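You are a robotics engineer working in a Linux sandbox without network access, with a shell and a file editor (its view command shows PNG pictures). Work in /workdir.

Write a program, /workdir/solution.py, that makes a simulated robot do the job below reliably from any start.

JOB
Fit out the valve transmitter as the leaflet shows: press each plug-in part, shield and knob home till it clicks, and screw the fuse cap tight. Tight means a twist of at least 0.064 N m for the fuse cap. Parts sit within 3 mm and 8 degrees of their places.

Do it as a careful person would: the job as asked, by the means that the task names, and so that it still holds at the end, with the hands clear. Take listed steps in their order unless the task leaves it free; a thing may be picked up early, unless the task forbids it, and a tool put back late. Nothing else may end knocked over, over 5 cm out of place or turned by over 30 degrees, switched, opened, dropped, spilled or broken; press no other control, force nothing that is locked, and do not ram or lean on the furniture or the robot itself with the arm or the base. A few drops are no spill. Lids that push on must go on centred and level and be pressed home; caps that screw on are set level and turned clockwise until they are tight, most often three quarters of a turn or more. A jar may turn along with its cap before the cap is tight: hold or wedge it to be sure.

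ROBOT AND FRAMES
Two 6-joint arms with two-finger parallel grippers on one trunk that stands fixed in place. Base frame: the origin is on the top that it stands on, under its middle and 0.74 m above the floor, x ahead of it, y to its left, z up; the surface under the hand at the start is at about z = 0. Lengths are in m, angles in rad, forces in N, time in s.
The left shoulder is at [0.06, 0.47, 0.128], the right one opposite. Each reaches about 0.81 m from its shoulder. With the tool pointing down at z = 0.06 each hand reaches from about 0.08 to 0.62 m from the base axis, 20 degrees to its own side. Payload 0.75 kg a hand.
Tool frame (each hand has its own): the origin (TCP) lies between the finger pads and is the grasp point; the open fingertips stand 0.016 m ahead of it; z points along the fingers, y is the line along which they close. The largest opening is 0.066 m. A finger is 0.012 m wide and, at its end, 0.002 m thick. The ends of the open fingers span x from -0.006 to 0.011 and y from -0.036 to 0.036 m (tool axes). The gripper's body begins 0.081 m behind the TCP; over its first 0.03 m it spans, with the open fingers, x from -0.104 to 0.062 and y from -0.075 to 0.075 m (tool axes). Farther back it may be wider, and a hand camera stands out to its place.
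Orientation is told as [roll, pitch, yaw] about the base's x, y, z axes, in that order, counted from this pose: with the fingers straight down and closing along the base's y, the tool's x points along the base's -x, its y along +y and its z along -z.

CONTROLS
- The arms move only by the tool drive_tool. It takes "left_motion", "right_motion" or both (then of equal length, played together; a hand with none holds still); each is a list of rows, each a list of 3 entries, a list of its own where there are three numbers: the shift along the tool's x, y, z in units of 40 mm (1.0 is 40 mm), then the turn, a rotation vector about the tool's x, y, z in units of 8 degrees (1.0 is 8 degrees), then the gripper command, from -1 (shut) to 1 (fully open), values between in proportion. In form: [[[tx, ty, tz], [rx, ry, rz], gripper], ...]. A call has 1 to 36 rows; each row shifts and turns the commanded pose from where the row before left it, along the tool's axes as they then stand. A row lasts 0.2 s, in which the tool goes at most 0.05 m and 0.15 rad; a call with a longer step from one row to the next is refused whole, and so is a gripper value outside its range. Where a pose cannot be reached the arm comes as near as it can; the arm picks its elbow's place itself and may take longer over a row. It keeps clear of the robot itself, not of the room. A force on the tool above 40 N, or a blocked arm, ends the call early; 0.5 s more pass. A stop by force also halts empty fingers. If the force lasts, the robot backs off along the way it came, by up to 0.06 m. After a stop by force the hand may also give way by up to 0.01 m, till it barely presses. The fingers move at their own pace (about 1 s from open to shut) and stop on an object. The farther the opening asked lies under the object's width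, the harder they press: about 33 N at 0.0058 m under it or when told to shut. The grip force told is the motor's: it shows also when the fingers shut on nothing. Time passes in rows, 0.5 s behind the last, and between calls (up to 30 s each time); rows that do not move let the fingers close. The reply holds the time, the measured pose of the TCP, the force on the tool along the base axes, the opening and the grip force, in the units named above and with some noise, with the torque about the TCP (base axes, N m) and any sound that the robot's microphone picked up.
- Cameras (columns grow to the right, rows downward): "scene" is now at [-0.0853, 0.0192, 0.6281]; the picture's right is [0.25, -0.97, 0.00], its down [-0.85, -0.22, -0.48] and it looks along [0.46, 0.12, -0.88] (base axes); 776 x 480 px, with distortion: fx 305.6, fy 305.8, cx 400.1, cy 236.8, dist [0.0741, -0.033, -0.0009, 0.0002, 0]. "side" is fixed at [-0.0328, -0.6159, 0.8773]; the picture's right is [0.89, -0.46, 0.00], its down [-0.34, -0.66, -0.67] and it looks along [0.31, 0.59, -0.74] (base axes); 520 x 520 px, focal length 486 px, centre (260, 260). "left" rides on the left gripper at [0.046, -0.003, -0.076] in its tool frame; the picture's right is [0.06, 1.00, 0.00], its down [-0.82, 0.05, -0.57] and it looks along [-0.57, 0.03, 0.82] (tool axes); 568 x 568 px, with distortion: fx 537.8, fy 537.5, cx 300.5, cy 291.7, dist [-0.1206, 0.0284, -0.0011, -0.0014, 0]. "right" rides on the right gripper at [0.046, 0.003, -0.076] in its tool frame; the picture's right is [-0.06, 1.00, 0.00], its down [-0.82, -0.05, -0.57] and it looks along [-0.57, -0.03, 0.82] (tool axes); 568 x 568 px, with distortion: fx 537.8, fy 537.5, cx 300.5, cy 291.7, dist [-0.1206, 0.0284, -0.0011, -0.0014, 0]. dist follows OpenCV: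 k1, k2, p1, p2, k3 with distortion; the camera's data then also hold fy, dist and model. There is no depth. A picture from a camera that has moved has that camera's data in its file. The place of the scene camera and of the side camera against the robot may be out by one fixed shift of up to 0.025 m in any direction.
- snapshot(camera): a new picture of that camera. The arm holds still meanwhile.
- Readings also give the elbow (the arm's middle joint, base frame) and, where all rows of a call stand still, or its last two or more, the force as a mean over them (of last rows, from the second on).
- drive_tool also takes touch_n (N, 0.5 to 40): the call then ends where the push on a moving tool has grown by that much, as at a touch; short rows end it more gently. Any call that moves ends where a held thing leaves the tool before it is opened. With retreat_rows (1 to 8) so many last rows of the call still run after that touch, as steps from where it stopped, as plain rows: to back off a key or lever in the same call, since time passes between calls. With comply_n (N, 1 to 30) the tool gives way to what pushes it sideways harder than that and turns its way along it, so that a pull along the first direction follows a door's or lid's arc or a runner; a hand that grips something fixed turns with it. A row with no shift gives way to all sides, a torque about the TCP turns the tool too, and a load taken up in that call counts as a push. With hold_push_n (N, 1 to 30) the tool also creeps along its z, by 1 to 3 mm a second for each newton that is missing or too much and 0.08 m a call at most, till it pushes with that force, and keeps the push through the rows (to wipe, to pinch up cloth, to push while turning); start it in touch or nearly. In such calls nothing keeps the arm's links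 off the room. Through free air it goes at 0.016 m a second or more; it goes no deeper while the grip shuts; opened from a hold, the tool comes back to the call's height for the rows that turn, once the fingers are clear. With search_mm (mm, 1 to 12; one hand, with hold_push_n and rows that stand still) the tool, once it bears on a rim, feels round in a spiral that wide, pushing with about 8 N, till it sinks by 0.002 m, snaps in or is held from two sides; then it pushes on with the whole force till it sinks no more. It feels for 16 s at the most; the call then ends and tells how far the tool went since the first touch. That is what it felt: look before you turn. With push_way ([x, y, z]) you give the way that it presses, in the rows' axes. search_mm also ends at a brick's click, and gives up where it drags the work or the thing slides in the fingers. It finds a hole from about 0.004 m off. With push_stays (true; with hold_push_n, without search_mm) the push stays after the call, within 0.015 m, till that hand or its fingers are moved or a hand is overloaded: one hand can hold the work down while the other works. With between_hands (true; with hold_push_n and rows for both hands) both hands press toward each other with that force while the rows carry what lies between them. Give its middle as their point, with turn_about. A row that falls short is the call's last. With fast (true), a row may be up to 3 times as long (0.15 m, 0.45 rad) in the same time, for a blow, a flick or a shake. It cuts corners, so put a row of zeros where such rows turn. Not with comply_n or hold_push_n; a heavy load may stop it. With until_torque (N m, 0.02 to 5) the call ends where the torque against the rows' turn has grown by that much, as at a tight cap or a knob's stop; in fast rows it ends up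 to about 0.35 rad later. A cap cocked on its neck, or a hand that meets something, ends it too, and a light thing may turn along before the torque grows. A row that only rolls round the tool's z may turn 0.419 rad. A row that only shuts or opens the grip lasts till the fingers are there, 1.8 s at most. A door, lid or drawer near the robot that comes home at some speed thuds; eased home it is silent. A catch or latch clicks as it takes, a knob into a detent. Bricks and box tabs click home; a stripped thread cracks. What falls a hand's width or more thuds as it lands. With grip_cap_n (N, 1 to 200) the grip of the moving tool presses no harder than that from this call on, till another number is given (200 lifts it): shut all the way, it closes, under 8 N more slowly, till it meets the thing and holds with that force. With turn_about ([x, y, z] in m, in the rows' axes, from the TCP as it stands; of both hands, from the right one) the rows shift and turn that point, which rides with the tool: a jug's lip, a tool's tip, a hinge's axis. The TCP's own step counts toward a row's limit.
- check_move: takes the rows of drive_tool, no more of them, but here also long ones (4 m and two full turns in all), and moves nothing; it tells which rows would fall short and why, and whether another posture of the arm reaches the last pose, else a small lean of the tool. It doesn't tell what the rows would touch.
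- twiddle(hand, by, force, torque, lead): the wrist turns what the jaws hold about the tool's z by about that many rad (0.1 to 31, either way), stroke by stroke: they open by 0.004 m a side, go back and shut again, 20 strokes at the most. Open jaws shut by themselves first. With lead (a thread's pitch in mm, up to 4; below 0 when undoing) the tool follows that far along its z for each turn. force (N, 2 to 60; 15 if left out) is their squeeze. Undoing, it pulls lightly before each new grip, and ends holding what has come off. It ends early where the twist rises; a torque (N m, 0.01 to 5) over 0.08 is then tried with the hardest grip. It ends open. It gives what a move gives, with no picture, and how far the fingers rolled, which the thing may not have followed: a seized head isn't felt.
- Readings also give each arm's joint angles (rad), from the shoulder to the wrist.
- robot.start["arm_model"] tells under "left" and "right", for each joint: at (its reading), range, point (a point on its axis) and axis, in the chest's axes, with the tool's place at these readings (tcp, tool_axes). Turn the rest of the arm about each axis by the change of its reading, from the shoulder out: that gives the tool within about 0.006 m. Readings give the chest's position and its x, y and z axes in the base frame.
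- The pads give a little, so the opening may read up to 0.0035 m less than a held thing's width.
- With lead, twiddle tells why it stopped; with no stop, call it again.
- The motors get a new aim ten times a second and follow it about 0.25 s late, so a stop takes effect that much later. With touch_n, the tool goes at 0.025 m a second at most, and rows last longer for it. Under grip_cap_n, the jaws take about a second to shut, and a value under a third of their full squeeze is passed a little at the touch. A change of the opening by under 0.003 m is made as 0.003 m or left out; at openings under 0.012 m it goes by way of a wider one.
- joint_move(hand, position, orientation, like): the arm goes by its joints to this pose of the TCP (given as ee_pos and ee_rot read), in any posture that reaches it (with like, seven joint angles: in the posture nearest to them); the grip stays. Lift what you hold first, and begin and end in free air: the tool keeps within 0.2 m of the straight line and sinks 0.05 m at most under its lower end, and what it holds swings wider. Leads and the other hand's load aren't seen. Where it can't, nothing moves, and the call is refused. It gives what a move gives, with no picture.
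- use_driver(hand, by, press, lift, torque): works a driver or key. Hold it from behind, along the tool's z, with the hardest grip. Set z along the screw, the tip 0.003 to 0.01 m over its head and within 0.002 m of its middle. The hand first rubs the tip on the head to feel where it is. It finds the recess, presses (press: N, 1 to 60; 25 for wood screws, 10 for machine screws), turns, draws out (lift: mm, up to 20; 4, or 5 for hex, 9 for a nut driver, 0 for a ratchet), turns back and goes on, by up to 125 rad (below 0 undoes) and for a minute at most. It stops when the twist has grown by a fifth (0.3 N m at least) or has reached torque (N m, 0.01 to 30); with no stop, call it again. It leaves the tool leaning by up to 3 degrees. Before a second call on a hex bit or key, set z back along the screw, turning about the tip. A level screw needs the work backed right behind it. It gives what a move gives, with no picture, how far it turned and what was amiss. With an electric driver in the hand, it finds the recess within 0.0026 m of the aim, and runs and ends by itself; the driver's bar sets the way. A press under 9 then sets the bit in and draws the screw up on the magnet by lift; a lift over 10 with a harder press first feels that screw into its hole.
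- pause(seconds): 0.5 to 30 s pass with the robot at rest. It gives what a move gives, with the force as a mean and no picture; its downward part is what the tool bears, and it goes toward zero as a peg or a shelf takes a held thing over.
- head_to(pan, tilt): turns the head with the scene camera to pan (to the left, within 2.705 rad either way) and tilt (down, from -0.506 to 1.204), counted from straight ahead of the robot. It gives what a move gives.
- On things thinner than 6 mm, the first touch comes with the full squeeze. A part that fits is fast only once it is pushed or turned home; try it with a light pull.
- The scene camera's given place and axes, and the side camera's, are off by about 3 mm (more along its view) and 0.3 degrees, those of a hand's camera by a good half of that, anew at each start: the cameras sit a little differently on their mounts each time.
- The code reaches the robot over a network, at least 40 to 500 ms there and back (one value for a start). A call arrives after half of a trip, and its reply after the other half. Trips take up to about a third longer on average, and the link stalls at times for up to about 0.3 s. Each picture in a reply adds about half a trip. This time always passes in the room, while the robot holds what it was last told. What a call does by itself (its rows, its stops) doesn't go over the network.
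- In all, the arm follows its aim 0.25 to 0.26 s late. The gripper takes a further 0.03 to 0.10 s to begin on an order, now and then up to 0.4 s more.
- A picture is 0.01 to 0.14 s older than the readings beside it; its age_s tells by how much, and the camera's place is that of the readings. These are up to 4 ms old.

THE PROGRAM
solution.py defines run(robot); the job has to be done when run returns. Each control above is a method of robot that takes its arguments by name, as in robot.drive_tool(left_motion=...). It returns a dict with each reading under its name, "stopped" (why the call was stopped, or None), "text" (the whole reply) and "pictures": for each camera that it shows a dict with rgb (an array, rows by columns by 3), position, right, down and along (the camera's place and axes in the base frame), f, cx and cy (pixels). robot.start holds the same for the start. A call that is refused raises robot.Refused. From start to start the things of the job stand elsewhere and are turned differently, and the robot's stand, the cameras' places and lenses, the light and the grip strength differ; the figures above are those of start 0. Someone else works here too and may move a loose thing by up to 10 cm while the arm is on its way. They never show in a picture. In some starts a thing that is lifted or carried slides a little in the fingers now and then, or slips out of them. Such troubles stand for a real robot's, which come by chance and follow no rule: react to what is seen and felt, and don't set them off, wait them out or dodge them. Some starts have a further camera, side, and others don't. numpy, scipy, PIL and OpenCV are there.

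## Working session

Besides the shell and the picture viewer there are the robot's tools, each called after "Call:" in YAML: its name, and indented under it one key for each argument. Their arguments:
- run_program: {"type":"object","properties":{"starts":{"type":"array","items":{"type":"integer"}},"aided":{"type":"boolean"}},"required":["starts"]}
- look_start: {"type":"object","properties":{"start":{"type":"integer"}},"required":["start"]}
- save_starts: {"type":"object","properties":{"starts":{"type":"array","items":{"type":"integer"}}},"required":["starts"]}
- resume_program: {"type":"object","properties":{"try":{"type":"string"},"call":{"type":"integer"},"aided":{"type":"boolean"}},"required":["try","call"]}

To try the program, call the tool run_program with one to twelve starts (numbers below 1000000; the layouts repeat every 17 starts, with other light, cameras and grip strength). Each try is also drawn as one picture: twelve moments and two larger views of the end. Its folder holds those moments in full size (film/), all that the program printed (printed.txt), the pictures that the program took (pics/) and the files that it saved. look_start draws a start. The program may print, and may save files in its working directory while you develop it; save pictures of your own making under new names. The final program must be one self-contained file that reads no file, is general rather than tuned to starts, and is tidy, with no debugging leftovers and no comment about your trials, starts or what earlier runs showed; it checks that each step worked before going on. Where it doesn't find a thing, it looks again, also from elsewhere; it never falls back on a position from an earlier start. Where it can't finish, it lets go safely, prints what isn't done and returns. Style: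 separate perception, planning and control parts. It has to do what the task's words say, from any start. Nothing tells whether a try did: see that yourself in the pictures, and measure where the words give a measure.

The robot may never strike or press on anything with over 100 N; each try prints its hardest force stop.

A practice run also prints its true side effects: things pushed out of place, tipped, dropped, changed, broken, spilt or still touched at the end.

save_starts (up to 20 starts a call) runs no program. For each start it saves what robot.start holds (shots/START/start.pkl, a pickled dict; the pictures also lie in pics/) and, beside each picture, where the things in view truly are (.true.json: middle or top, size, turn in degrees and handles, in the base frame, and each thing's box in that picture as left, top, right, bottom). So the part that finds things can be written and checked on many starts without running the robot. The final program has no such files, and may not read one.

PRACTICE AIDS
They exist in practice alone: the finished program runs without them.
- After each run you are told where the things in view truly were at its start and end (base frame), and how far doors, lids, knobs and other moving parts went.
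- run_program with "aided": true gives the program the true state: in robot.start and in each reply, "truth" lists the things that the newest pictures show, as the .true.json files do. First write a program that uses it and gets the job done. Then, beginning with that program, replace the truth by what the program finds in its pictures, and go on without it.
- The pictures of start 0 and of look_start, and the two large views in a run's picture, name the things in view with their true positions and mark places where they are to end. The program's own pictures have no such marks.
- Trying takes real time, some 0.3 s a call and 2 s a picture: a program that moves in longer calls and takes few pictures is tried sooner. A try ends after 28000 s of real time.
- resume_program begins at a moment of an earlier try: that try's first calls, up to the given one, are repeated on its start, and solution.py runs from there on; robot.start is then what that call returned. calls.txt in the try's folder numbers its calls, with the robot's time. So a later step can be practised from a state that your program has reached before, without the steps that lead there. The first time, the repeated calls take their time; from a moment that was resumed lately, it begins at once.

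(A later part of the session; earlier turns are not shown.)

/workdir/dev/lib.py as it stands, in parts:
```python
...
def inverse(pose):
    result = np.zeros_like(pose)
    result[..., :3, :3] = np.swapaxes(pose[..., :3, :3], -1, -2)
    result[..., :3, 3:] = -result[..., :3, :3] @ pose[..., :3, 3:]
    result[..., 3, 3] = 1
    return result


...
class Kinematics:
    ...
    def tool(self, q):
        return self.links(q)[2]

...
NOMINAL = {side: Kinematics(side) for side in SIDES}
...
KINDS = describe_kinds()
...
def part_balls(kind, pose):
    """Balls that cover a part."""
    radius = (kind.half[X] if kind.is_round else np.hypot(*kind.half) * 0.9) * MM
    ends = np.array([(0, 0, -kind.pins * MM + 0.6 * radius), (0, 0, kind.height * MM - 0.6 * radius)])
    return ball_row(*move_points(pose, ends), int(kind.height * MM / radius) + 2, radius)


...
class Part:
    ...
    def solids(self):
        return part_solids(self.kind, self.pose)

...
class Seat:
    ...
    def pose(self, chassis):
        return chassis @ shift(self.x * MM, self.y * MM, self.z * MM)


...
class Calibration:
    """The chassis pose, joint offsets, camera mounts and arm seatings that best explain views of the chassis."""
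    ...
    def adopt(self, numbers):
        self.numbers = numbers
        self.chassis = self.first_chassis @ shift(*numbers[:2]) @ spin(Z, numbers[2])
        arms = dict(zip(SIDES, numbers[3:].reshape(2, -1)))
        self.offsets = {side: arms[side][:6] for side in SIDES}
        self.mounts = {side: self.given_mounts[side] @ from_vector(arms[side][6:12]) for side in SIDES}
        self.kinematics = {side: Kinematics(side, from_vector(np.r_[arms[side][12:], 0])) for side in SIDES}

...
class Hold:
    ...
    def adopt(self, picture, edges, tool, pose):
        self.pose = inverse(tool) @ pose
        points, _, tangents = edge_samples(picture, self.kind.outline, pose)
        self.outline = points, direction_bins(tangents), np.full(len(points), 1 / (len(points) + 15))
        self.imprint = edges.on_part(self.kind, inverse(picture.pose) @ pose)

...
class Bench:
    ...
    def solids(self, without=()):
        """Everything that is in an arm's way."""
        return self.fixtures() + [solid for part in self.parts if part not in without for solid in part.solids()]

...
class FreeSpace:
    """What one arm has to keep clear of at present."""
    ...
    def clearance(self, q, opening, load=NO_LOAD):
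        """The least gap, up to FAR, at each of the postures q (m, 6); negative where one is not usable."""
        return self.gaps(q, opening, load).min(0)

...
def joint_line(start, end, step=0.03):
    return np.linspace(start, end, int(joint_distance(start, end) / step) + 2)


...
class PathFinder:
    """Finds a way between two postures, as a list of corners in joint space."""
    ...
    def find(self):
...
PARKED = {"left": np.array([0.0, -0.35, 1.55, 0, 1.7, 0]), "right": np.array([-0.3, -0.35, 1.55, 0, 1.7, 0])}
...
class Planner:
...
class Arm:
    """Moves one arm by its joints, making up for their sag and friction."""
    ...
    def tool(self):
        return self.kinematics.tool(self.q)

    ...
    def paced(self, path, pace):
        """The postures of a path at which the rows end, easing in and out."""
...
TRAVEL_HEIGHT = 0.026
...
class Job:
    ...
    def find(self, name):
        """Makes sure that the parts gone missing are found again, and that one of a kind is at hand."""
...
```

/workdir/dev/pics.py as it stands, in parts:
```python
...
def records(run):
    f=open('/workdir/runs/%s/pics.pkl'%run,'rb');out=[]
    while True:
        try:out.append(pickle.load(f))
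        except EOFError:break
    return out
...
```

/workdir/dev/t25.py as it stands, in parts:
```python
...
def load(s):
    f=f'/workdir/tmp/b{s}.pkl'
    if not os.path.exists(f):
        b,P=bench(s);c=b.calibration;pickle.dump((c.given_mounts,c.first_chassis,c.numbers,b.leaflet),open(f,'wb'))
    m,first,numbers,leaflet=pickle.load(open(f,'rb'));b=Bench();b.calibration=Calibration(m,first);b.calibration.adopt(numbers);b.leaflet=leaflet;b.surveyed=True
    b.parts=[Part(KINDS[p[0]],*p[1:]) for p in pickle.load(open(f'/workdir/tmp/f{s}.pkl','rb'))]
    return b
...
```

```bash
cd /workdir && awk '/^STEP 11/{p=1}p' runs/037_start48/out.txt | cut -c1-190 | head -90; ls runs/037_start48 | grep -E "^o06[0-9]" | tr '\n' ' '; cat dev/v.py
```

```text
STEP 11 relay #569 clicks 0
travel right 2 None [ 2.6 -0.7  0.  -3.1 -0.2  5. ]
travel left 2 None [-0.2 -3.5  0.3  1.9  1.5 -2.5]
travel left 2 None [ 4.  -4.2  3.3 -2.6  1.1  3.4]
   track [71.2 71.2 70.4 71.3] [array([-0.3, -0.3,  0.1]), array([-0.3, -0.3,  0.1]), array([-0.3, -0.4,  0.7]), array([-0.4, -0.2, -0.4])]
   track [70.2 70.2 69.7 66.6] [array([-0.1, -0.3, -0.1]), array([-0.1, -0.3, -0.1]), array([-0. , -0.4, -0.8]), array([-0.4,  0. , -3. ])]
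   way round relay 0.199 0.926 0.527
   examine relay 0.926 2
MOVE #574 t=1366.4 relay lying [122.4 202.6  14.7] left tau 100 [5.  0.  2.8] -> lying [446.3 437.7  14. ] cost 26.5 44.0 44.0 cpu 226
travel left 2 None [ 2.1 -1.4  3.9 -4.  -1.8  3.4]
   track [68.  67.7 62.4 67.9] [array([ 0.2, -0.1,  0.3]), array([ 0.2, -0.1,  0.4]), array([ 0.3, -0.1,  1.1]), array([ 0.2, -0.2, -0.2])]
   before grasp 0.68 0.854 [ 0.3 -0.  -0.2  4.8  6.9  0.1]
   TRUE pre #576 [ 1.   1.2 -1.1] (90, 170.0) 89.773
   settle [ 0.6  0.8 -0.3  1.5  0.6 -0.5] [3.  0.1 1.1 0.6 1.  3.1]
   settle [-0.3 -0.2  0.4  1.3  1.6 -1.6] [-0.7  0.4 -2.3 -0.5  3.9  0.7]
   shut 27.2 28.0 [-0.3 -0.2  0.4] [-0.1 -0.2  0.4]
   in hand 0.667 [ 0.5 -0.1  0.8 -0.8 19.1  0.5]
   in hand 0.665 [ 0.5 -0.   0.6 -0.9 18.2  0.5]
   TRUE ref #584 [ 1.7  1.3 -2. ] (90, -146.0) 88.789
   slide 0.0 [0. 0.] 0.455 0.455 0.455 down [-0.2  1. ]
   in hand 0.645 [-0.3 -0.  -0.1  0.1  4.6  1.1]
   TRUE held #586 [ 1.7  1.2 -1.3] (90, 38.0) 88.392
travel left 3 None [-1.  -3.4  2.1 -1.9 -0.4 -1.7]
   slide 0.0 [0. 0.] 0.239 0.239 0.337 down [-0.2  1. ]
   in hand 0.698 [ -1.9   0.1  -0.9  -0.1 -16.6   0.8]
   TRUE held #588 [ 2.1 -0.8  0.2] (93, -87.0) 90.855
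   let go
MOVE #595 t=1417.8 relay lying [446.3 419.2  14. ] left tau 35 [ 6.   0.  39.8] -> fitted [284.3 111.2  57. ] cost 15.55 44.0 44.0 cpu 233
travel left 4 None [ 0.8 -3.2  2.8 -0.3 -1.9  3.6]
   track [75.3 75.1 74.6 75.5] [array([ 0.2,  1.2, -0.1]), array([ 0.2,  1.5, -0.1]), array([0.1, 1.6, 0.3]), array([ 0.2,  1.4, -0.3])]
   before grasp 0.753 0.494 [ 0.3 -0.2 -1.2 -0.9 -2.4  0.1]
   TRUE pre #598 [ 1.5 -0.9 -0.3] (90, -90.0) 90.135
   settle [-0.6  0.   0.5  2.5 -1.1  1. ] [-1.2 -1.2  1.8  0.8  2.2 -2.6]
   settle [-0.1  0.5 -0.4  3.3  3.3  0.2] [ 0.7  2.5 -0.8  1.   2.3  1.7]
   shut 26.9 28.0 [-0.1  0.5 -0.4] [-0.   0.4 -0.3]
   in hand 0.508 [ 0.3 -0.   0.1 -0.1  0.4  0. ]
   in hand 0.507 [ 0.4 -0.   0.2 -0.1  0.6 -0. ]
   TRUE ref #606 [ 1.5 -0.7 -0.7] (90, 154.0) 90.061
   slide 0.0 [0. 0.] 0.421 0.421 0.421 down [0.8 0.6]
   in hand 0.631 [-0.   0.   0.2  0.1  0.6  0.7]
   TRUE held #608 [ 1.9 -0.2 -0.7] (90, 124.0) 89.838
travel left 4 None [-13.5  -6.4  -6.7  -4.2   1.    9.4]
   slide -1.5 [-1.5 10.5] 0.219 0.035 0.225 down [-0.6  0.8]
   in hand 0.54 [ 0.9  0.1 -0.1  0.6 -7.4  0.7]
   TRUE held #611 [24.2  0.9 15.5] (67, 179.0) 1.175
   ADAPT [  2.5  -0.1  -9.1  -0.3 -23.    1.5]
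travel left 4 None [-0.9 -1.2  0.1  1.3 22.2 19.1]
   slide -6.0 [10.5  6. ] 0.145 0.044 0.145 down [-0.5  0.8]
   in hand 0.513 [  0.2   1.2   0.9   4.5  -9.8 -20.2]
   TRUE held #614 [ 1.9 -8.4 17.7] (76, 90.0) 4.901
   ADAPT [-10.   -0.5  -6.3  14.2 -94.9 -15.1]
travel left 4 None [ 2.5  1.6 -2.6 -2.  -0.1  4.9]
   slide 0.0 [0. 0.] 0.295 0.295 0.303 down [-0.5  0.9]
   in hand 0.468 [ 0.2  0.3  0.7  1.4 -2.2 -4.7]
   TRUE held #617 [12.1  1.3 15.6] (71, -179.0) 0.219
   chassis [ 0.5 -0.1] 0.776 149
   settle [-0.5 -0.1 -0.2 -2.1  1.6 -0.4] [-0.1 -1.2  1.8 -1.7 -2.5 -0.2]
   hover [ 0.5  0.1  9.6  2.1 -1.6 -0.4]
   sink 0 [ 0.6 -1.5  3.5 -3.6  2.4  4.9] [-1.   2.8 -3. ]
   sink 0 [ 0.6 -0.6  1.6 -2.6  0.5  2.5] [-0.2  0.1 -1.3]
   sink 0 [ 0.4 -0.3  0.1  1.6  3.   2.3] [-0.3 -0.6  2.6]
   sink 0 [ 0.7 -0.6 -1.8 -4.2 -0.4 -3.3] [-1.4  0.   1.7]
   sink 0 [ 0.9 -0.1 -3.6 -2.3 -2.2 -4.2] [ 0.4 -0.7  1.7]
   sink 0 [ 1.   0.2 -5.5 -2.4 -2.1 -2.1] [ 0.3 -1.1  2. ]
   sink 0 [ 0.8 -0.1 -7.5 -4.1 -2.1 -1. ] [-0.4 -1.6  3.7]
   sink 0 [ 0.5  0.1 -7.7 -3.3 -1.1 -1.5] [-3.  -0.5  7. ]
   sink 3 [ 0.5  0.4 -8.6 -0.1  3.3 -3.3] [-1.7  1.   7.1]
   sink 6 [ 0.8  0.6 -9.7  3.3  3.6 -0.1] [-1.4 -1.3  7.3]
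   sink 6 [  0.9   1.  -10.7   3.4   1.6   1.9] [-1.   0.7  7.5]
   sink 6 [  1.2   0.8 -11.7   1.8  -0.5   0.9] [-1.5 -0.1  9.1]
   sink 6 [  1.3   0.7 -11.9   1.8  -0.5   0.9] [-0.6 -0.6  8. ]
   sink 9 [  2.9   0.6 -15.   -1.7  -1.5  -2. ] [-1.  -0.3  7. ]
   OUTCOME silent [284.3 111.2  57. ]
   let go
travel left 2 None [-0.7  0.3 -4.6  1.9  2.  -2.8]
   settle [ 0.6  0.   0.4 -0.9 -1.1  2.9] [ 1.  -0.4 -0.9  0.4 -0.1 -2. ]
   press left [[-100.    0.    0.]
 [   0.  100.    0.]
 [   0.    0. -100.]]
   press 0 [ 0.3 -0.  -1.8  1.9  1.9 -3.6] [-1.2  3.3 -0.1]
   press 0 [ 0.3  0.1 -2.2  1.9  1.9 -3.6] [ 0.8 -0.7  7.7]
   press 6 [ 0.4  0.2 -2.5 -0.9 -2.3 -3.5] [ 1.5 -1.7 15.8]
   press 12 [ 0.3  0.2 -2.5 -4.9 -3.4 -3.5] [ 2.7 -4.  17.9]
   press 18 [ 0.3  0.2 -2.6 -5.9 -3.4 -3.5] [ 2.2 -3.8 21.4]
   press 24 [ 0.3  0.2 -2.7 -6.8 -5.5 -3.5] [ 3.4 -6.4 33.1]
   press 30 [ 0.1  0.1 -2.9 -6.7 -7.5 -5.4] [ 3.2 -6.5 37.3]
   STOPPED stopped in row 3 (left hand): the force on the tool passed its limit at 41 N (the readings are from after the stop); the commanded pose is now the measured one
MOVE #652 t=1542.2 relay racked [284.3 111.2  75.5] left tau -10 [ 1.   0.  47.2] -> racked [260.3 258.2  13.5] cost 27.537 44.0 44.0 cpu 250
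travel left 2 None [ 2.1  0.7 -4.7 -1.1  4.3  2.9]
   track [64.  63.3 50.8 61.8] [array([-2.3,  1.2,  2.5]), array([-2.7,  1.1,  2.5]), array([-9.6, -0.3, -6.1]), array([-8.3, -0.4,  2.4])]
o0606_ref.jpg o0608_held.jpg o0611_held.jpg o0614_held.jpg o0617_held.jpg o0655_pre.jpg o0657_pre.jpg o0659_pre.jpg o0661_pre.jpg o0663_pre.jpg o0665_pre.jpg o0667_pre.jpg o0669_pre.jpg o0671_pre.jpg o0673_pre.jpg o0675_pre.jpg o0677_pre.jpg o0679_pre.jpg o0681_pre.jpg import sys,glob,cv2
from mont import *
# v.py RUN COLS SCALE pattern|number ...
r=sys.argv[1];d=sorted(glob.glob('/workdir/runs/%s*'%r.replace('/','_start')))[0]
F=[f for p in sys.argv[4:] for f in sorted(glob.glob(d+'/o%04d_*.jpg'%int(p)) if p.isdigit() else glob.glob(d+'/'+p+'.png')+glob.glob(d+'/'+p+'.jpg'))]
mont([cv2.imread(f)[...,::-1] for f in F],int(sys.argv[2]),scale=float(sys.argv[3]),labels=[f.split('/')[-1][:-4] for f in F])
```

```bash
cd /workdir/dev && python v.py 037/48 4 0.7 598 606 608 611 614 617 655 657
```

```text
(no output)
```

View /workdir/tmp/a.png

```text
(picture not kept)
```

```bash
cd /workdir && cat src/j_hold.py; awk '/^STEP 11/{p=1}p' runs/037_start48/out.txt | cut -c1-150 | sed -n 90,102p
```

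```text
# ======================================================================
# Perception: how a part sits in the fingers
# ======================================================================

IN_HAND = (0.0012, 0.0012, 0.0005, 0.01, 0.01, 0.02)
HAND_SLACK = np.array([0.0001] * 3 + [0.0005] * 3)
SLIDES = np.stack(np.meshgrid(*[np.arange(-12, 12.1, 0.5) * MM] * 2), -1).reshape(-1, 2)
TWISTS = np.arange(-12, 12.1, 1.5) * DEG


def finger_plane(tool):
    """A frame between the pads, in whose x-y plane a held part can slide."""
    return tool @ shift(z=0.007) @ spin(X, np.pi / 2)


def squeezed(kind, held):
    """A part's pose in the tool frame once the pads have squared it up and brought it to the middle."""
    centre = (held @ (0, 0, inverse(held)[Z, 3], 1))[:3]
    if kind.is_round:
        held = aligned(held, Z, unit(held[:3, Z] * (1, 0, 1)), centre)
    else:
        across = np.abs(held[Y, :3]).argmax()
        held = aligned(held, across, np.array([0, np.sign(held[Y, across]), 0]), centre)
    return shift(y=-centre[Y]) @ held


class FineEdges:
    """For eight directions, how far edges stand out from those round them, in the straightened picture at half size."""

    def __init__(self, picture):
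        tones, blocked = (cv2.undistort(image, picture.lens, picture.distortion)
                          for image in (picture.tones, picture.blocked.astype(np.uint8)))
        tones = cv2.resize(tones, None, fx=0.5, fy=0.5, interpolation=cv2.INTER_AREA)
        gx, gy = cv2.Sobel(tones, -1, 1, 0) / 8, cv2.Sobel(tones, -1, 0, 1) / 8
        maps = []
        for angle in np.arange(8) * np.pi / 8:
            c, s = np.float32(np.cos(angle)), np.float32(np.sin(angle))
            ends = [(round(4 + way * c), round(4 + way * s)) for way in (-3, 3)]
            stroke = cv2.line(np.zeros((9, 9), np.float32), *ends, 1.0)
            across = np.linalg.norm(cv2.filter2D(c * gy - s * gx, -1, stroke / stroke.sum()), axis=2)
            edge = np.maximum(across - 1.2 * cv2.blur(np.linalg.norm(c * gx + s * gy, axis=2), (3, 3)), 0)
            edge /= edge + 4
            maps.append(cv2.GaussianBlur(edge, (0, 0), 0.7) - cv2.GaussianBlur(edge, (0, 0), 3))
        self.maps = np.array(maps) * np.pad(blocked[6:-6:2, 6:-6:2] == 0, 3)
        self.focal, self.centre = picture.lens[0, 0] / 2, picture.lens[:2, 2] / 2 - 0.25

    def on_part(self, kind, view):
        """The clearest edges on a part at a pose in the camera's frame: points on it, directions and weights."""
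        strengths = self.maps.max(0)
        rows, columns = np.nonzero(strengths > 0.08)
        rays = np.c_[(np.c_[columns, rows] - self.centre) / self.focal, np.ones(len(rows))]
        depth, nearest, least = (np.full(len(rays), 0.02) for _ in range(3))
        for _ in range(30):
            distance = np.min([solid.distance(rays * depth[:, None]) for solid in part_solids(kind, view)], axis=0)
            nearest, least = np.where(distance < least, depth, nearest), np.minimum(distance, least)
            depth = depth + np.clip(distance, 0, 0.02) / 1.2
        strengths, ways = strengths[rows, columns], self.maps.argmax(0)[rows, columns]
        kept = np.flatnonzero(least < 0.0007)
        kept = kept[np.argsort(-strengths[kept])]
        kept = kept[np.sort(np.unique(np.c_[rows, columns][kept] // 3, axis=0, return_index=True)[1])][:350]
        weights = strengths[kept] / np.sqrt(np.bincount(ways[kept], strengths[kept], 8)[ways[kept]] + 1)
        return move_points(inverse(view), rays[kept] * nearest[kept, None]), ways[kept], weights / (weights.sum() + 0.5)

    def match(self, points, ways, weights):
        """How well each set of points (m, n, 3) in the camera's frame lies on edges that run the given ways."""
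        cells = points[..., :2] * (np.float32(self.focal) / points[..., 2:]) + np.float32(self.centre + 0.5)
        cells = np.clip(cells, 0, self.maps.shape[1] - 1).astype(np.int32)
        return self.maps[ways, cells[..., 1], cells[..., 0]] @ weights


class Hold:
    """A part's pose in the tool frame, followed from picture to picture by the edges that it showed last."""

    def __init__(self, kind, picture, tool, guesses):
        self.kind = kind
        fits = [self.fit(picture, tool, tool @ squeezed(kind, guess)) for guess in guesses]
        self.adopt(picture, FineEdges(picture), tool, max(fits, key=lambda fit: fit[1])[0])

    def fit(self, picture, tool, guess):
        prior = pose_prior(self.kind, guess, finger_plane(tool), IN_HAND)
        pose = fit_views([picture], self.kind.outline, guess, prior, (2, 1.4, 1), (), HAND_SLACK)[1][0]
        evidence = mean_evidence(picture, self.kind.outline, pose)
        trace("   in hand", evidence, to_vector(inverse(guess) @ pose) * 1e3)
        return pose if evidence > LEAST_EVIDENCE else guess, evidence

    def adopt(self, picture, edges, tool, pose):
        self.pose = inverse(tool) @ pose
        points, _, tangents = edge_samples(picture, self.kind.outline, pose)
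        self.outline = points, direction_bins(tangents), np.full(len(points), 1 / (len(points) + 15))
        self.imprint = edges.on_part(self.kind, inverse(picture.pose) @ pose)

    def follow(self, picture, tool, was_pushed):
        """Takes in a new picture, in which the part may have slid or twisted; the more likely so after a push."""
        edges, plane, into = FineEdges(picture), finger_plane(tool), inverse(picture.pose)
        twisted = plane @ spin(Z, TWISTS) @ inverse(plane) @ tool @ self.pose
        slides = np.float32(SLIDES @ (into @ plane)[:3, :2].T)[:, None]
        outline, imprint = (np.array([edges.match(np.float32(seen) + slides, ways, weights)
                                      for seen in move_points(into @ twisted, points)])
                            for points, ways, weights in (self.outline, self.imprint))
        far, unmoved = np.linalg.norm(SLIDES, axis=1) / MM, (len(TWISTS) // 2, len(SLIDES) // 2)
        outline[unmoved] = outline[unmoved[0], far < 1.2].max()     # the last fit may have been a little off
        scores = outline + imprint
        doubts = 0.012 * np.abs(TWISTS[:, None]) / DEG + 0.004 * far + (0.1 if was_pushed else 0.3)
        doubts[unmoved] = 0
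        twist, slide = np.unravel_index((scores / max(scores.max(), 0.2) - doubts).argmax(), scores.shape)
        trace("   slide", TWISTS[twist] / DEG, SLIDES[slide] * 1e3, scores[twist, slide], scores[unmoved], scores.max(), "down", -tool[2, [0, 2]])
        guess = shift(*plane[:3, :2] @ SLIDES[slide]) @ twisted[twist]
        self.adopt(picture, edges, tool, self.fit(picture, tool, guess)[0])
   track [64.  63.3 50.8 61.8] [array([-2.3,  1.2,  2.5]), array([-2.7,  1.1,  2.5]), array([-9.6, -0.3, -6.1]), array([-8.3, -0.4,  2.4])]
   before grasp 0.64 0.274 [ -4.4   2.9  -0.6  94.7 110.3  44.4]
   TRUE pre #655 [ 9.4 -0.7  1.7] (118, 0.0) 8.327
MOVE #655 t=1555.5 relay racked [281.9 112.4  74.8] left tau -10 [ 1.   0.  47.2] -> racked [260.3 258.2  13.5] cost 27.537 44.0 44.0 cpu 260
travel left 2 None [ 2.7 -2.1  0.1 -0.9 -5.1  2.1]
   track [65.1 63.8 64.  58.4] [array([-2.2,  0.6,  2.6]), array([-8.6, -1.4,  0.3]), array([-8.5, -1. ,  1.8]), array([-2. , -0. , -0.6])]
   before grasp 0.651 0.278 [-3.8  2.3 -0.5 93.9 85.9 45.4]
   TRUE pre #657 [ 9.2 -0.2  1.7] (118, 0.0) 7.293
MOVE #657 t=1567.8 relay racked [282.1 111.8  74.8] left tau -10 [ 1.   0.  47.2] -> racked [260.3 258.2  13.5] cost 27.537 44.0 44.0 cpu 271
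travel left 2 None [ 1.2 -2.8 -0.5  1.3  3.6 -1.8]
   track [65.4 62.  62.3 61.7] [array([-2.5,  1.2,  2.4]), array([-9.1, -0.7,  0.3]), array([-8.4, -0.6,  1.5]), array([-2.4,  0.6, -0.4])]
   before grasp 0.654 0.284 [ -4.4   2.8  -0.6  90.5 103.9  42.9]
   TRUE pre #659 [ 9.6 -0.6  1.7] (118, 0.0) 7.894
```

```bash
cd /workdir && cat src/r_arm.py; sed -n 606,612p runs/037_start48/calls.txt | cut -c1-400
```

```text
# ======================================================================
# Control: one arm
# ======================================================================

ROW_SHIFT, ROW_TURN = 0.04, 8 * DEG
MAX_ROWS = 36
LEAST_SHIFT = 0.00013       # a row that shifts by less is not carried out
# For each joint: torque to the radian, its lag at rest and through friction, and how far these vary between arms.
STIFFNESS = np.array([170.0, 265.0, 250.0, 68.0, 120.0, 18.0])
LAGS = np.array([(0, -3.1, 4.9, 0, 0, 0), (2.6, 8.4, 6.2, 1.8, 3.0, 3.2)]) * 1e-3
LAG_SPREAD = np.array([(1, 1.3, 2.2, 1.5, 1.5, 0.7), (0.6, 1.3, 1.2, 0.9, 0.8, 0.5)]) * 1e-3
STICKING_PER_NM = np.array([0, 1.58, 0.36, 2.0, 0, 0]) * 1e-3
SAG_SHARE = 0.73


class Arm:
    """Moves one arm by its joints, making up for their sag and friction."""

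    def __init__(self, robot, side):
        self.robot, self.side = robot, side
        self.nominal = self.kinematics = NOMINAL[side]
        self.offsets = np.zeros(6)
        self.lags, self.lag_doubt = LAGS.copy(), np.diag(LAG_SPREAD.ravel() ** 2)
        self.clicks = 0         # latches heard to take, less those heard to let go
        self.note(robot.start)
        self.aim = self.read_pose
        self.grip = 1.0

    def note(self, reply):
        """Takes in the readings of a reply."""
        self.reply = reply
        turn = Rotation.from_euler("xyz", reply[self.side + "_ee_rot"]).as_matrix()
        self.read_pose = make_pose(turn, reply[self.side + "_ee_pos"]) @ FINGERS_DOWN
        self.read_q = self.nominal.joints(self.read_pose)
        self.opening = reply[self.side + "_opening"]
        sounds = re.findall(r"\w+", str(reply.get("heard") or ""))
        self.clicks += sounds.count("snap") - sounds.count("pop")
        trace("HEARD", sounds)

    @property
    def q(self):
        return self.read_q + self.offsets

    @property
    def tool(self):
        return self.kinematics.tool(self.q)

    def joint_aim(self, q, heading=0.0, exerted=0.0):
        """The aims under which the arm is at q, with the joints going the ways of heading and exerting torques."""
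        weight = self.nominal.gravity_torque(q)
        sticking = self.lags[1] + STICKING_PER_NM * np.abs(weight - exerted)
        return q - self.offsets + self.lags[0] + (exerted - SAG_SHARE * weight) / STIFFNESS + heading * sticking

    def learn_lags(self, aim, heading):
        """Refines the lags from where a slow, free move has left the joints."""
        effect = np.c_[np.eye(6), np.diag(heading)]
        wobble = 0.004 * np.linalg.inv(self.kinematics.jacobian(self.q, self.tool[:3, 3]))[:, 3:]
        noise = wobble @ wobble.T + np.diag(0.0018 ** 2 + (2 * LAGS[1] * (heading == 0)) ** 2)
        surprise = aim - self.joint_aim(self.q, heading)
        weight = np.linalg.inv(effect @ self.lag_doubt @ effect.T + noise)
        if surprise @ weight @ surprise < 60:
            gain = self.lag_doubt @ effect.T @ weight
            self.lags += (gain @ surprise).reshape(2, 6)
            self.lag_doubt += 0.02 * np.diag(LAG_SPREAD.ravel() ** 2) - gain @ effect @ self.lag_doubt

    def relax(self):
        """Makes the present posture the commanded one, which also clears what error the rows have summed up."""
        q = self.joint_aim(self.q)
        aim = self.nominal.tool(q)
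        angles = Rotation.from_matrix((aim @ FINGERS_DOWN)[:3, :3]).as_euler("xyz")
        try:
            self.note(self.robot.joint_move(hand=self.side, position=aim[:3, 3].tolist(), orientation=angles.tolist(),
                                            like=np.insert(q * JOINT_SIGN[self.side], 2, 0).tolist()))
            self.aim = aim
        except self.robot.Refused as refusal:
            trace("   relax refused", refusal)
            self.aim = self.read_pose

    def send(self, aims):
        """Plays joint aims, a row each unless the step is too long. Returns why the robot stopped early, or None."""
        poses, rows = [self.aim], []
        for pose in self.nominal.tool(np.array(aims)):
            start, whole = poses[-1], to_vector(inverse(poses[-1]) @ pose)
            count = int(max(np.linalg.norm(whole[:3]) / 0.048, np.linalg.norm(whole[3:]) / 0.146)) + 1
            if np.linalg.norm(whole[:3]) < LEAST_SHIFT:
                pose[:3, 3] = start[:3, 3]
            poses += [blend(start, pose, (k + 1) / count) for k in range(count)]
        for before, after in zip(poses, poses[1:]):
            step = to_vector(inverse(before) @ after)
            rows.append([(step[:3] / ROW_SHIFT).tolist(), (step[3:] / ROW_TURN).tolist(), self.grip])
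        for first in range(0, len(rows), MAX_ROWS):
            try:
                self.note(self.robot.drive_tool(**{self.side + "_motion": rows[first:first + MAX_ROWS]}))
                reason = self.reply["stopped"] or ("out of reach" if "out of reach" in self.reply["text"] else None)
            except self.robot.Refused as refusal:
                reason = str(refusal)
            if reason:
                trace("   STOPPED", reason)
                self.relax()
                return reason
            self.aim = poses[min(first + MAX_ROWS, len(rows))]
        return None

    def paced(self, path, pace):
        """The postures of a path at which the rows end, easing in and out."""
        poses = self.nominal.tool(path)
        steps = inverse(poses[:-1]) @ poses[1:]
        turns = Rotation.from_matrix(steps[:, :3, :3]).magnitude()
        effort = np.max([np.linalg.norm(steps[:, :3, 3], axis=1) / ROW_SHIFT, turns / ROW_TURN * 1.1,
                         np.abs(np.diff(path, axis=0)).max(1) / 0.17], axis=0)
        done = np.r_[0, np.cumsum(effort + 1e-9)] / pace
        rows = int(np.ceil(done[-1])) + 2
        ease = np.minimum(np.minimum(np.arange(rows) + 1, rows - np.arange(rows)) / 2, 1)
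        marks = np.cumsum(ease) / ease.sum() * done[-1]
        return np.array([np.interp(marks, done, column) for column in path.T]).T

    def follow(self, path, pace=0.85, learn=False):
        """Goes along closely spaced postures and comes to rest at the last."""
        postures = self.paced(np.array(path), pace)
        moves = np.diff(np.r_[[self.q], postures], axis=0)
        heading, aims = np.zeros(6), []
        for q, move in zip(postures, moves):
            heading = np.where(np.abs(move) > 1e-4, np.sign(move), heading)
            aims.append(self.joint_aim(q, heading))
        stopped = self.send(aims + [aims[-1], self.joint_aim(postures[-1])])
        if learn and not stopped:
            self.learn_lags(aims[-1], heading)
        return stopped

    def go_straight(self, tool, pace=0.4, learn=False):
        path = straight_line(self.kinematics, self.tool, tool)
        if np.isnan(path).any():
            return "out of reach"
        return self.follow(path, pace, learn)

    def miss(self, tool, point):
        """How far a point on the tool, given in its frame, is from where it would be at that tool pose; and the turn."""
        error = to_vector(shift(*-point) @ inverse(tool) @ self.tool @ shift(*point))
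        return np.r_[tool[:3, :3] @ error[:3], tool[:3, :3] @ error[3:]]

    def settle(self, tool, point=np.zeros(3), tolerance=0.001, tries=5):
        """Nudges the joints until a point on the tool is in place; says whether it got there."""
        goal = self.kinematics.joints(tool)
        for attempt in range(tries + 1):
            miss = self.miss(tool, point)
            trace("   settle", miss * 1e3, (self.q - goal) * 1e3)
            if np.linalg.norm(miss * (1, 1, 0.3, 0.03, 0.03, 0.015)) < tolerance * (1 + 0.1 * attempt):
                return True
            if attempt == tries or np.isnan(goal).any():
                return False
            error = goal - self.q
            heading = np.where(np.abs(error) > np.maximum(0.0011, 0.25 * LAGS[1]), np.sign(error), 0)
            rest, aim = self.joint_aim(goal), self.joint_aim(goal, heading)
            if not self.send([aim, aim, aim, rest]):
                self.learn_lags(aim, heading)
        return False

    def set_grip(self, opening, **options):
        """Opens or closes the fingers; an opening of 0 grips."""
        self.grip = float(np.clip(2 * opening / FULL_OPENING - 1, -1, 1))
        self.note(self.robot.drive_tool(**{self.side + "_motion": [[[0.0] * 3, [0.0] * 3, self.grip]]}, **options))

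    def open_to(self, opening):
        if abs(self.opening - opening) > 0.0015 or self.grip == -1:
            self.set_grip(opening)

    def blend_to(self, aim, rows):
        start = self.nominal.joints(self.aim)
        rows = max(rows, int(np.abs(aim - start).sum() / 0.12) + 1)
        return self.send(list(np.linspace(start, aim, rows + 1)[1:]) + [aim])

    def push(self, tool, point, force, rolling=False):
        """Bears down with a force at a point of the base frame, going towards a tool pose."""
        q = self.kinematics.joints(tool)
        if np.isnan(q).any():
            return "out of reach"
        jacobian = self.kinematics.jacobian(q, point)
        heading = np.clip(np.linalg.solve(jacobian, np.r_[-UP, 0, 0, -rolling]) / 0.3, -1, 1)
        return self.blend_to(self.joint_aim(q, heading, -force * jacobian[Z]), 2)

    def ease_off(self):
        self.blend_to(self.joint_aim(self.q), 3)
606 1439.9 s snapshot
607 1442.6 s drive_tool
608 1442.8 s snapshot
609 1452.4 s drive_tool
610 1455.7 s drive_tool
611 1455.9 s snapshot
612 1465.4 s drive_tool
```

```bash
cd /workdir/dev && export OMP_NUM_THREADS=1 OPENBLAS_NUM_THREADS=1 && cat t43.py | head -30; cat pics.py; cat ../src/d_chassis.py | sed -n 1,110p
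```

```text
from t25 import *
import pickle
d=pickle.load(open('/workdir/runs/035_start31/state4.pkl','rb'))
b=Bench();b.calibration=Calibration(d['mounts'],d['first']);b.calibration.adopt(d['numbers']);b.leaflet=d['leaflet'];b.surveyed=True
b.parts=[Part(KINDS[p[0]],*p[1:]) for p in d['parts']]
pl=Planner(b);O=pl.open_seats
for p in b.parts:
    if p.posture=='fitted':
        p.seat=min((s for s in O if s.kind==p.kind.name),key=lambda s:np.linalg.norm((s.pose(b.chassis)-p.pose)[:3,3]));O.remove(p.seat)
m=pl.next_move();T=m.start.pose@m.grasp;print(T.round(3),m.start.rise,m.start.opening)
K=b.calibration.kinematics['left'];off=b.calibration.offsets['left'];print(off*1e3)
for h in (0.036,0.027,0.02,0.014,0.005,0):
    q=K.joints(shift(z=h)@T)
    for kin,qq in ((K,q),(NOMINAL['left'],q-off)):
        c,r=arm_balls(kin,qq,m.start.opening)[2]
        rad=np.hypot(c[:,0]-.06,c[:,1]-.47)-r
        out=[]
        for lo,hi in ((0,.02),(.02,.035),(.035,.05),(.05,.07),(.07,.09),(.09,.13),(.13,.2)):
            k=(c[:,2]>lo)&(c[:,2]<hi);out.append(round(rad[k].min()*1e3) if k.any() else None)
        print(h,out,end=' | ')
    print(q.round(2))
import pickle,glob,sys,json,numpy as np,cv2
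sys.path.insert(0,'/workdir/dev')
import lib
def records(run):
    f=open('/workdir/runs/%s/pics.pkl'%run,'rb');out=[]
    while True:
        try:out.append(pickle.load(f))
        except EOFError:break
    return out
_F={}
def files(run):
    if run not in _F:
        d='/workdir/runs/%s/'%run
        calls=[int(l.split()[0]) for l in open(d+'calls.txt') if 'snapshot' in l]
        F=sorted((f for f in glob.glob(d+'pics/*.png') if '/000_' not in f),key=lambda f:int(f.split('/')[-1].split('_')[0]))
        _F[run]=dict(zip(calls,F))
    return _F[run]
def picture(run,m):
    if m['n'] not in files(run):return None
    p=object.__new__(lib.Picture)
    p.rgb=cv2.imread(files(run)[m['n']])[...,::-1].copy()
    p.side,p.read_q,p.opening,p.pose,p.lens,p.distortion,p.table,p.n=m['side'],m['read_q'],m['opening'],m['pose'],m['lens'],m['dist'],m['table'],m['n']
    p.size=np.array(p.rgb.shape[1::-1]);p._tones=None;p.blocked=np.zeros(p.rgb.shape[:2],bool)
    p.mount=mount(run,m['side']);p.block_fingers(p.mount)
    return p
_M={}
def state(run):
    if run not in _M:
        d=pickle.load(open(sorted(glob.glob('/workdir/runs/%s/state*.pkl'%run))[0],'rb'))
        c=lib.Calibration(d['mounts'],d['first']);c.adopt(d['numbers']);_M[run]=(c,d)
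    return _M[run]
def mount(run,side):return state(run)[0].mounts[side]
def sheet(ims,cols,path='/workdir/tmp/a.png'):
    h=max(i.shape[0] for i in ims);w=max(i.shape[1] for i in ims);rows=-(-len(ims)//cols)
    S=np.zeros((rows*h,cols*w,3),'u1')
    for k,i in enumerate(ims):S[k//cols*h:k//cols*h+i.shape[0],k%cols*w:k%cols*w+i.shape[1]]=i
    cv2.imwrite(path,S[...,::-1])
def bright(p):return (255*(p.rgb/255)**0.7).astype('u1')


# ======================================================================
# The transmitter, in mm: x to the back, y to the left, z up from its top
# ======================================================================

DECK_HEIGHT = 0.051
CHAMFER = 1.45
BODY = (-94.8, -149.9, -44.3), (94.8, 149.9, 0)
FOOTPRINT = (-94.8, -149.9, -50), BODY[1]
TRANSFORMER = (29.7, 63, -2), (74.8, 136.6, 60)
TRANSFORMER_BELLS = (18.3, 72.8, 10), (86.3, 126.8, 50)
# x, y, outer radius, inner radius, height
COIL_SOCKET = (56, -114, 18.85, 15.35, 17)
OUTPUT_SOCKETS = [(56, y, 20.55, 16.7, 19) for y in (-48, 18)]
SMALL_SOCKETS = [(-6, y, 13.5, 10.85, 16) for y in (18, -40, -98)]
FUSE_HOLDER = (-12, 124, 8.9, 5.5, 21.9)
SHAFTS = [(-64, y, 3, 0, 15) for y in (-50, -112)]
ROUND_SOCKETS = [COIL_SOCKET, *OUTPUT_SOCKETS, *SMALL_SOCKETS, FUSE_HOLDER]
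# x, y, inner half sizes along x and y, wall, height
RELAY_SOCKET = (-12, 72, 14.35, 14.35, 3.05, 12.8)
CRYSTAL_SOCKETS = {colour: (-62, y, 4.85, 9.85, 3.1, 10) for colour, y in (("red", 118), ("yellow", 68), ("blue", 18))}
SQUARE_SOCKETS = [RELAY_SOCKET, *CRYSTAL_SOCKETS.values()]


def chassis_outline():
    outline = Outline()
    outline.block(*BODY, 3, 8)
    outline.block(*TRANSFORMER, 4.7, 5.5)
    outline.box(*TRANSFORMER_BELLS)
    for x, y, outer, inner, height in ROUND_SOCKETS:
        for z, radius in ((height, outer), (height - CHAMFER, inner), (0, outer), (0, inner)):
            outline.circle(x, y, z, radius, int(1.7 * outer))
        outline.flank(x, y, (outer, 0), (outer, height), 3)
        outline.tube(x, y, 0, height - CHAMFER, inner, outer)
        outline.tube(x, y, 0, height, inner + CHAMFER, outer)
    for x, y, half_x, half_y, wall, height in SQUARE_SOCKETS:
        for z, grown in ((height, wall), (height - CHAMFER, 0), (0, wall), (0, 0)):
            outline.rectangle(x, y, z, half_x + grown, half_y + grown)
        left, right, back, front = y + half_y + wall, y - half_y - wall, x + half_x + wall, x - half_x - wall
        for thickness, top in ((wall, height - CHAMFER), (wall - CHAMFER, height)):
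            outline.box((front, right, 0), (front + thickness, left, top))
            outline.box((back - thickness, right, 0), (back, left, top))
            outline.box((front, right, 0), (back, right + thickness, top))
            outline.box((front, left - thickness, 0), (back, left, top))
    for x, y, radius, _, height in SHAFTS:
        outline.circle(x, y, height, radius, 8)
        outline.flank(x, y, (radius, 3), (radius, height), 3)
        outline.tube(x, y, 0, height, 0, radius)
    return outline


CHASSIS_OUTLINE = chassis_outline()

# What stands round the transmitter, in the same frame: corners of boxes.
RACKS = [((-72, 180, -50), (72, 330, -28.5)), ((-87, -360, -50), (17, -180, -33))]
# The racks' holes for each kind of part: x, y, height of the rim.
RACK_FLOOR = -44.5
RACK_HOLES = {"coil": [(-36, 293, -28.5)], "output valve": [(36, 219, -28.5), (36, 293, -28.5)],
              "relay": [(-36, 219, -28.5)], "small valve": [(-5, y, -33) for y in (-215, -270, -325)],
              "fuse": [(-65, -342, -33)]}
RACK_HOLES |= {colour + " crystal": [(-65, y, -33) for y in (-204, -252, -300)] for colour in CRYSTAL_SOCKETS}
WALLS = [((-700, 610, -50), (700, 900, 900)), ((395, -900, -50), (700, 900, 900))]
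TABLE = (-390, -600), (380, 600)
# The leaflet's frame lies at the middle of its lower edge, x up the sheet.
LEAFLET_SIZE = 300, 420
LEAFLET_LEAN = 60 * DEG


def box_solid(frame, corners):
    return Solid.box(frame, *np.transpose(corners) * MM)


def chassis_solids(chassis):
    boxes = [FOOTPRINT, TRANSFORMER, TRANSFORMER_BELLS, *RACKS, *WALLS]
    boxes += [((x - half_x - wall, y - half_y - wall, 0), (x + half_x + wall, y + half_y + wall, height))
              for x, y, half_x, half_y, wall, height in SQUARE_SOCKETS]
    posts = [Solid.post(chassis @ shift(x * MM, y * MM), outer * MM, 0, height * MM)
             for x, y, outer, _, height in ROUND_SOCKETS + SHAFTS]
    return [box_solid(chassis, corners) for corners in boxes] + posts


def leaflet_solid(leaflet, margin=4):
    length, width = LEAFLET_SIZE
    return box_solid(leaflet, ((-10, -width / 2 - margin, -170), (length + margin, width / 2 + margin, margin)))


def screen_outline(boxes):
    outline = Outline()
    for corners in boxes:
        outline.box(*corners)
    return outline


def leaflet_outline():
    length, width = LEAFLET_SIZE
    outline = screen_outline([((1, 1 - width / 2, -170), (length - 1, width / 2 - 1, -1))])
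    outline.rectangle(length / 2, 0, 0, length / 2, width / 2, 6)
    return outline


LEAFLET_OUTLINE = leaflet_outline()
BULK_OUTLINE = screen_outline([FOOTPRINT, TRANSFORMER, TRANSFORMER_BELLS, *RACKS])
```

```bash
cd /workdir/dev && export OMP_NUM_THREADS=1 OPENBLAS_NUM_THREADS=1 && cat > st.py <<'EOF'
from lib import *
import lib,pickle,sys,time
import pics
np.set_printoptions(precision=3,suppress=True,linewidth=200)
def load_state(run,n):
    d=pickle.load(open(f'/workdir/runs/{run}/state{n}.pkl','rb'))
    b=Bench();b.calibration=Calibration(d['mounts'],d['first']);b.calibration.adopt(d['numbers']);b.leaflet=d['leaflet'];b.surveyed=True;b.table_colours=d['table']
    b.parts=[Part(KINDS[p[0]],*p[1:]) for p in d['parts']]
    pl=Planner(b);O=pl.open_seats
    for p in b.parts:
        if p.posture=='fitted':
            p.seat=min((s for s in O if s.kind==p.kind.name),key=lambda s:np.linalg.norm((s.pose(b.chassis)-p.pose)[:3,3]));O.remove(p.seat)
    return b,pl,d
def tau(g):return int(round(np.degrees(np.arctan2(g[2,0],-g[2,2]))))
EOF
cat > t49.py <<'EOF'
from st import *
run='037_start48';b,pl,d=load_state(run,11);R={r[0]['n']:r for r in pics.records(run)}
side='left';K=b.calibration.kinematics[side];off=b.calibration.offsets[side]
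q0=R[608][0]['read_q']+off;q1=R[611][0]['read_q']+off;held=inverse(K.tool(q0))@R[608][2][0]
part=[p for p in b.parts if p.kind.name=='relay'][0];load=part_balls(part.kind,held)
sp=FreeSpace(K,off,TRAVEL_HEIGHT,b.solids([part]),PARKED['right'])
q1=q1-np.array([-13.5,-6.4,-6.7,-4.2,1.,9.4])*1e-3
C=PathFinder(sp,q0,q1,0.027,load).find();print(np.array(C))
path=np.concatenate([joint_line(a,c) for a,c in zip(C,C[1:])])
class A:nominal=NOMINAL[side]
P=Arm.paced(A,path,0.85)
for q,g in zip(P,sp.clearance(P,0.027,load)):
    T=K.tool(q);W=T@held;print((W[:3,3]*1e3).round(),W[:3,2].round(2),round(g*1e3),q.round(2))
print(load*1e3)
EOF
python t49.py
```

```text
[[-0.548  0.567  1.642  0.775  1.576 -2.385]
 [-1.009  0.224  1.592  0.661  1.465  0.237]
 [-1.286  0.1    1.719  0.635  1.21   1.656]
 [-1.286  0.148  1.864  0.679  1.054  1.534]]
[447. 433.  54.] [-0.04 -1.    0.01] 11 [-0.56  0.56  1.64  0.77  1.57 -2.34]
[450. 425.  58.] [-0.11 -0.99  0.03] 14 [-0.57  0.55  1.64  0.77  1.57 -2.23]
[452. 416.  61.] [-0.18 -0.98  0.05] 18 [-0.59  0.53  1.64  0.76  1.56 -2.13]
[453. 407.  65.] [-0.26 -0.96  0.07] 21 [-0.61  0.52  1.64  0.76  1.56 -2.04]
[455. 398.  68.] [-0.33 -0.94  0.1 ] 25 [-0.63  0.51  1.63  0.76  1.56 -1.94]
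[456. 389.  72.] [-0.39 -0.91  0.12] 28 [-0.64  0.5   1.63  0.75  1.55 -1.84]
[457. 379.  75.] [-0.46 -0.88  0.15] 32 [-0.66  0.48  1.63  0.75  1.55 -1.74]
[458. 370.  78.] [-0.52 -0.84  0.18] 35 [-0.68  0.47  1.63  0.74  1.54 -1.64]
[458. 361.  81.] [-0.57 -0.79  0.22] 36 [-0.7   0.46  1.63  0.74  1.54 -1.54]
[458. 351.  85.] [-0.62 -0.74  0.25] 36 [-0.71  0.44  1.62  0.73  1.54 -1.44]
[457. 341.  88.] [-0.66 -0.69  0.29] 36 [-0.73  0.43  1.62  0.73  1.53 -1.34]
[456. 332.  91.] [-0.7  -0.63  0.32] 36 [-0.75  0.42  1.62  0.73  1.53 -1.24]
[455. 322.  94.] [-0.74 -0.58  0.36] 29 [-0.77  0.4   1.62  0.72  1.52 -1.15]
[453. 312.  98.] [-0.76 -0.51  0.39] 21 [-0.78  0.39  1.62  0.72  1.52 -1.05]
[451. 302. 101.] [-0.78 -0.45  0.43] 15 [-0.8   0.38  1.61  0.71  1.51 -0.95]
[449. 293. 104.] [-0.79 -0.39  0.47] 14 [-0.82  0.37  1.61  0.71  1.51 -0.85]
[446. 283. 108.] [-0.8  -0.32  0.5 ] 18 [-0.83  0.35  1.61  0.7   1.51 -0.76]
[443. 274. 111.] [-0.8  -0.26  0.54] 23 [-0.85  0.34  1.61  0.7   1.5  -0.66]
[439. 265. 115.] [-0.8  -0.2   0.57] 29 [-0.87  0.33  1.61  0.7   1.5  -0.56]
[435. 255. 118.] [-0.78 -0.14  0.61] 35 [-0.89  0.32  1.61  0.69  1.49 -0.46]
[431. 247. 122.] [-0.76 -0.08  0.64] 36 [-0.9   0.3   1.6   0.69  1.49 -0.37]
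[426. 238. 126.] [-0.74 -0.03  0.67] 36 [-0.92  0.29  1.6   0.68  1.49 -0.27]
[421. 229. 129.] [-0.71  0.02  0.7 ] 36 [-0.94  0.28  1.6   0.68  1.48 -0.17]
[416. 221. 133.] [-0.68  0.07  0.73] 36 [-0.95  0.27  1.6   0.67  1.48 -0.08]
[411. 213. 137.] [-0.64  0.12  0.76] 36 [-0.97  0.25  1.6   0.67  1.47  0.02]
[405. 205. 141.] [-0.6   0.15  0.78] 36 [-0.99  0.24  1.59  0.67  1.47  0.11]
[399. 198. 145.] [-0.56  0.19  0.81] 33 [-1.    0.23  1.59  0.66  1.47  0.21]
[393. 190. 146.] [-0.52  0.21  0.83] 28 [-1.02  0.22  1.6   0.66  1.45  0.3 ]
[387. 183. 146.] [-0.47  0.23  0.85] 23 [-1.04  0.21  1.61  0.66  1.44  0.39]
[381. 177. 145.] [-0.42  0.25  0.87] 20 [-1.06  0.2   1.61  0.66  1.42  0.47]
[374. 170. 145.] [-0.38  0.26  0.89] 19 [-1.07  0.2   1.62  0.66  1.41  0.56]
[368. 164. 145.] [-0.33  0.26  0.91] 19 [-1.09  0.19  1.63  0.65  1.39  0.65]
[361. 157. 144.] [-0.28  0.26  0.92] 19 [-1.11  0.18  1.64  0.65  1.38  0.73]
[354. 152. 144.] [-0.24  0.26  0.94] 19 [-1.12  0.17  1.64  0.65  1.36  0.82]
[347. 146. 144.] [-0.2   0.25  0.95] 19 [-1.14  0.17  1.65  0.65  1.34  0.91]
[341. 141. 144.] [-0.16  0.23  0.96] 19 [-1.16  0.16  1.66  0.65  1.33  0.99]
[334. 136. 145.] [-0.13  0.21  0.97] 19 [-1.17  0.15  1.67  0.65  1.31  1.08]
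[327. 131. 145.] [-0.1   0.18  0.98] 19 [-1.19  0.14  1.68  0.64  1.3   1.17]
[320. 126. 145.] [-0.07  0.16  0.99] 20 [-1.21  0.14  1.68  0.64  1.28  1.25]
[313. 122. 145.] [-0.05  0.13  0.99] 22 [-1.22  0.13  1.69  0.64  1.27  1.34]
[306. 117. 146.] [-0.03  0.09  1.  ] 25 [-1.24  0.12  1.7   0.64  1.25  1.43]
[299. 113. 146.] [-0.02  0.06  1.  ] 29 [-1.26  0.11  1.71  0.64  1.24  1.51]
[292. 109. 147.] [-0.01  0.02  1.  ] 34 [-1.28  0.1   1.71  0.64  1.22  1.6 ]
[288. 107. 135.] [-0.01 -0.    1.  ] 27 [-1.29  0.11  1.75  0.64  1.18  1.63]
[286. 109. 103.] [-0.01 -0.    1.  ] 11 [-1.29  0.13  1.82  0.67  1.1   1.57]
[284. 111.  87.] [ 0. -0.  1.] 9 [-1.29  0.15  1.86  0.68  1.05  1.53]
[[-15.752  -0.001  31.971  17.819]
 [-11.455  -0.001  25.777  17.819]
 [ -7.157  -0.001  19.583  17.819]
 [ -2.859  -0.001  13.389  17.819]]
```

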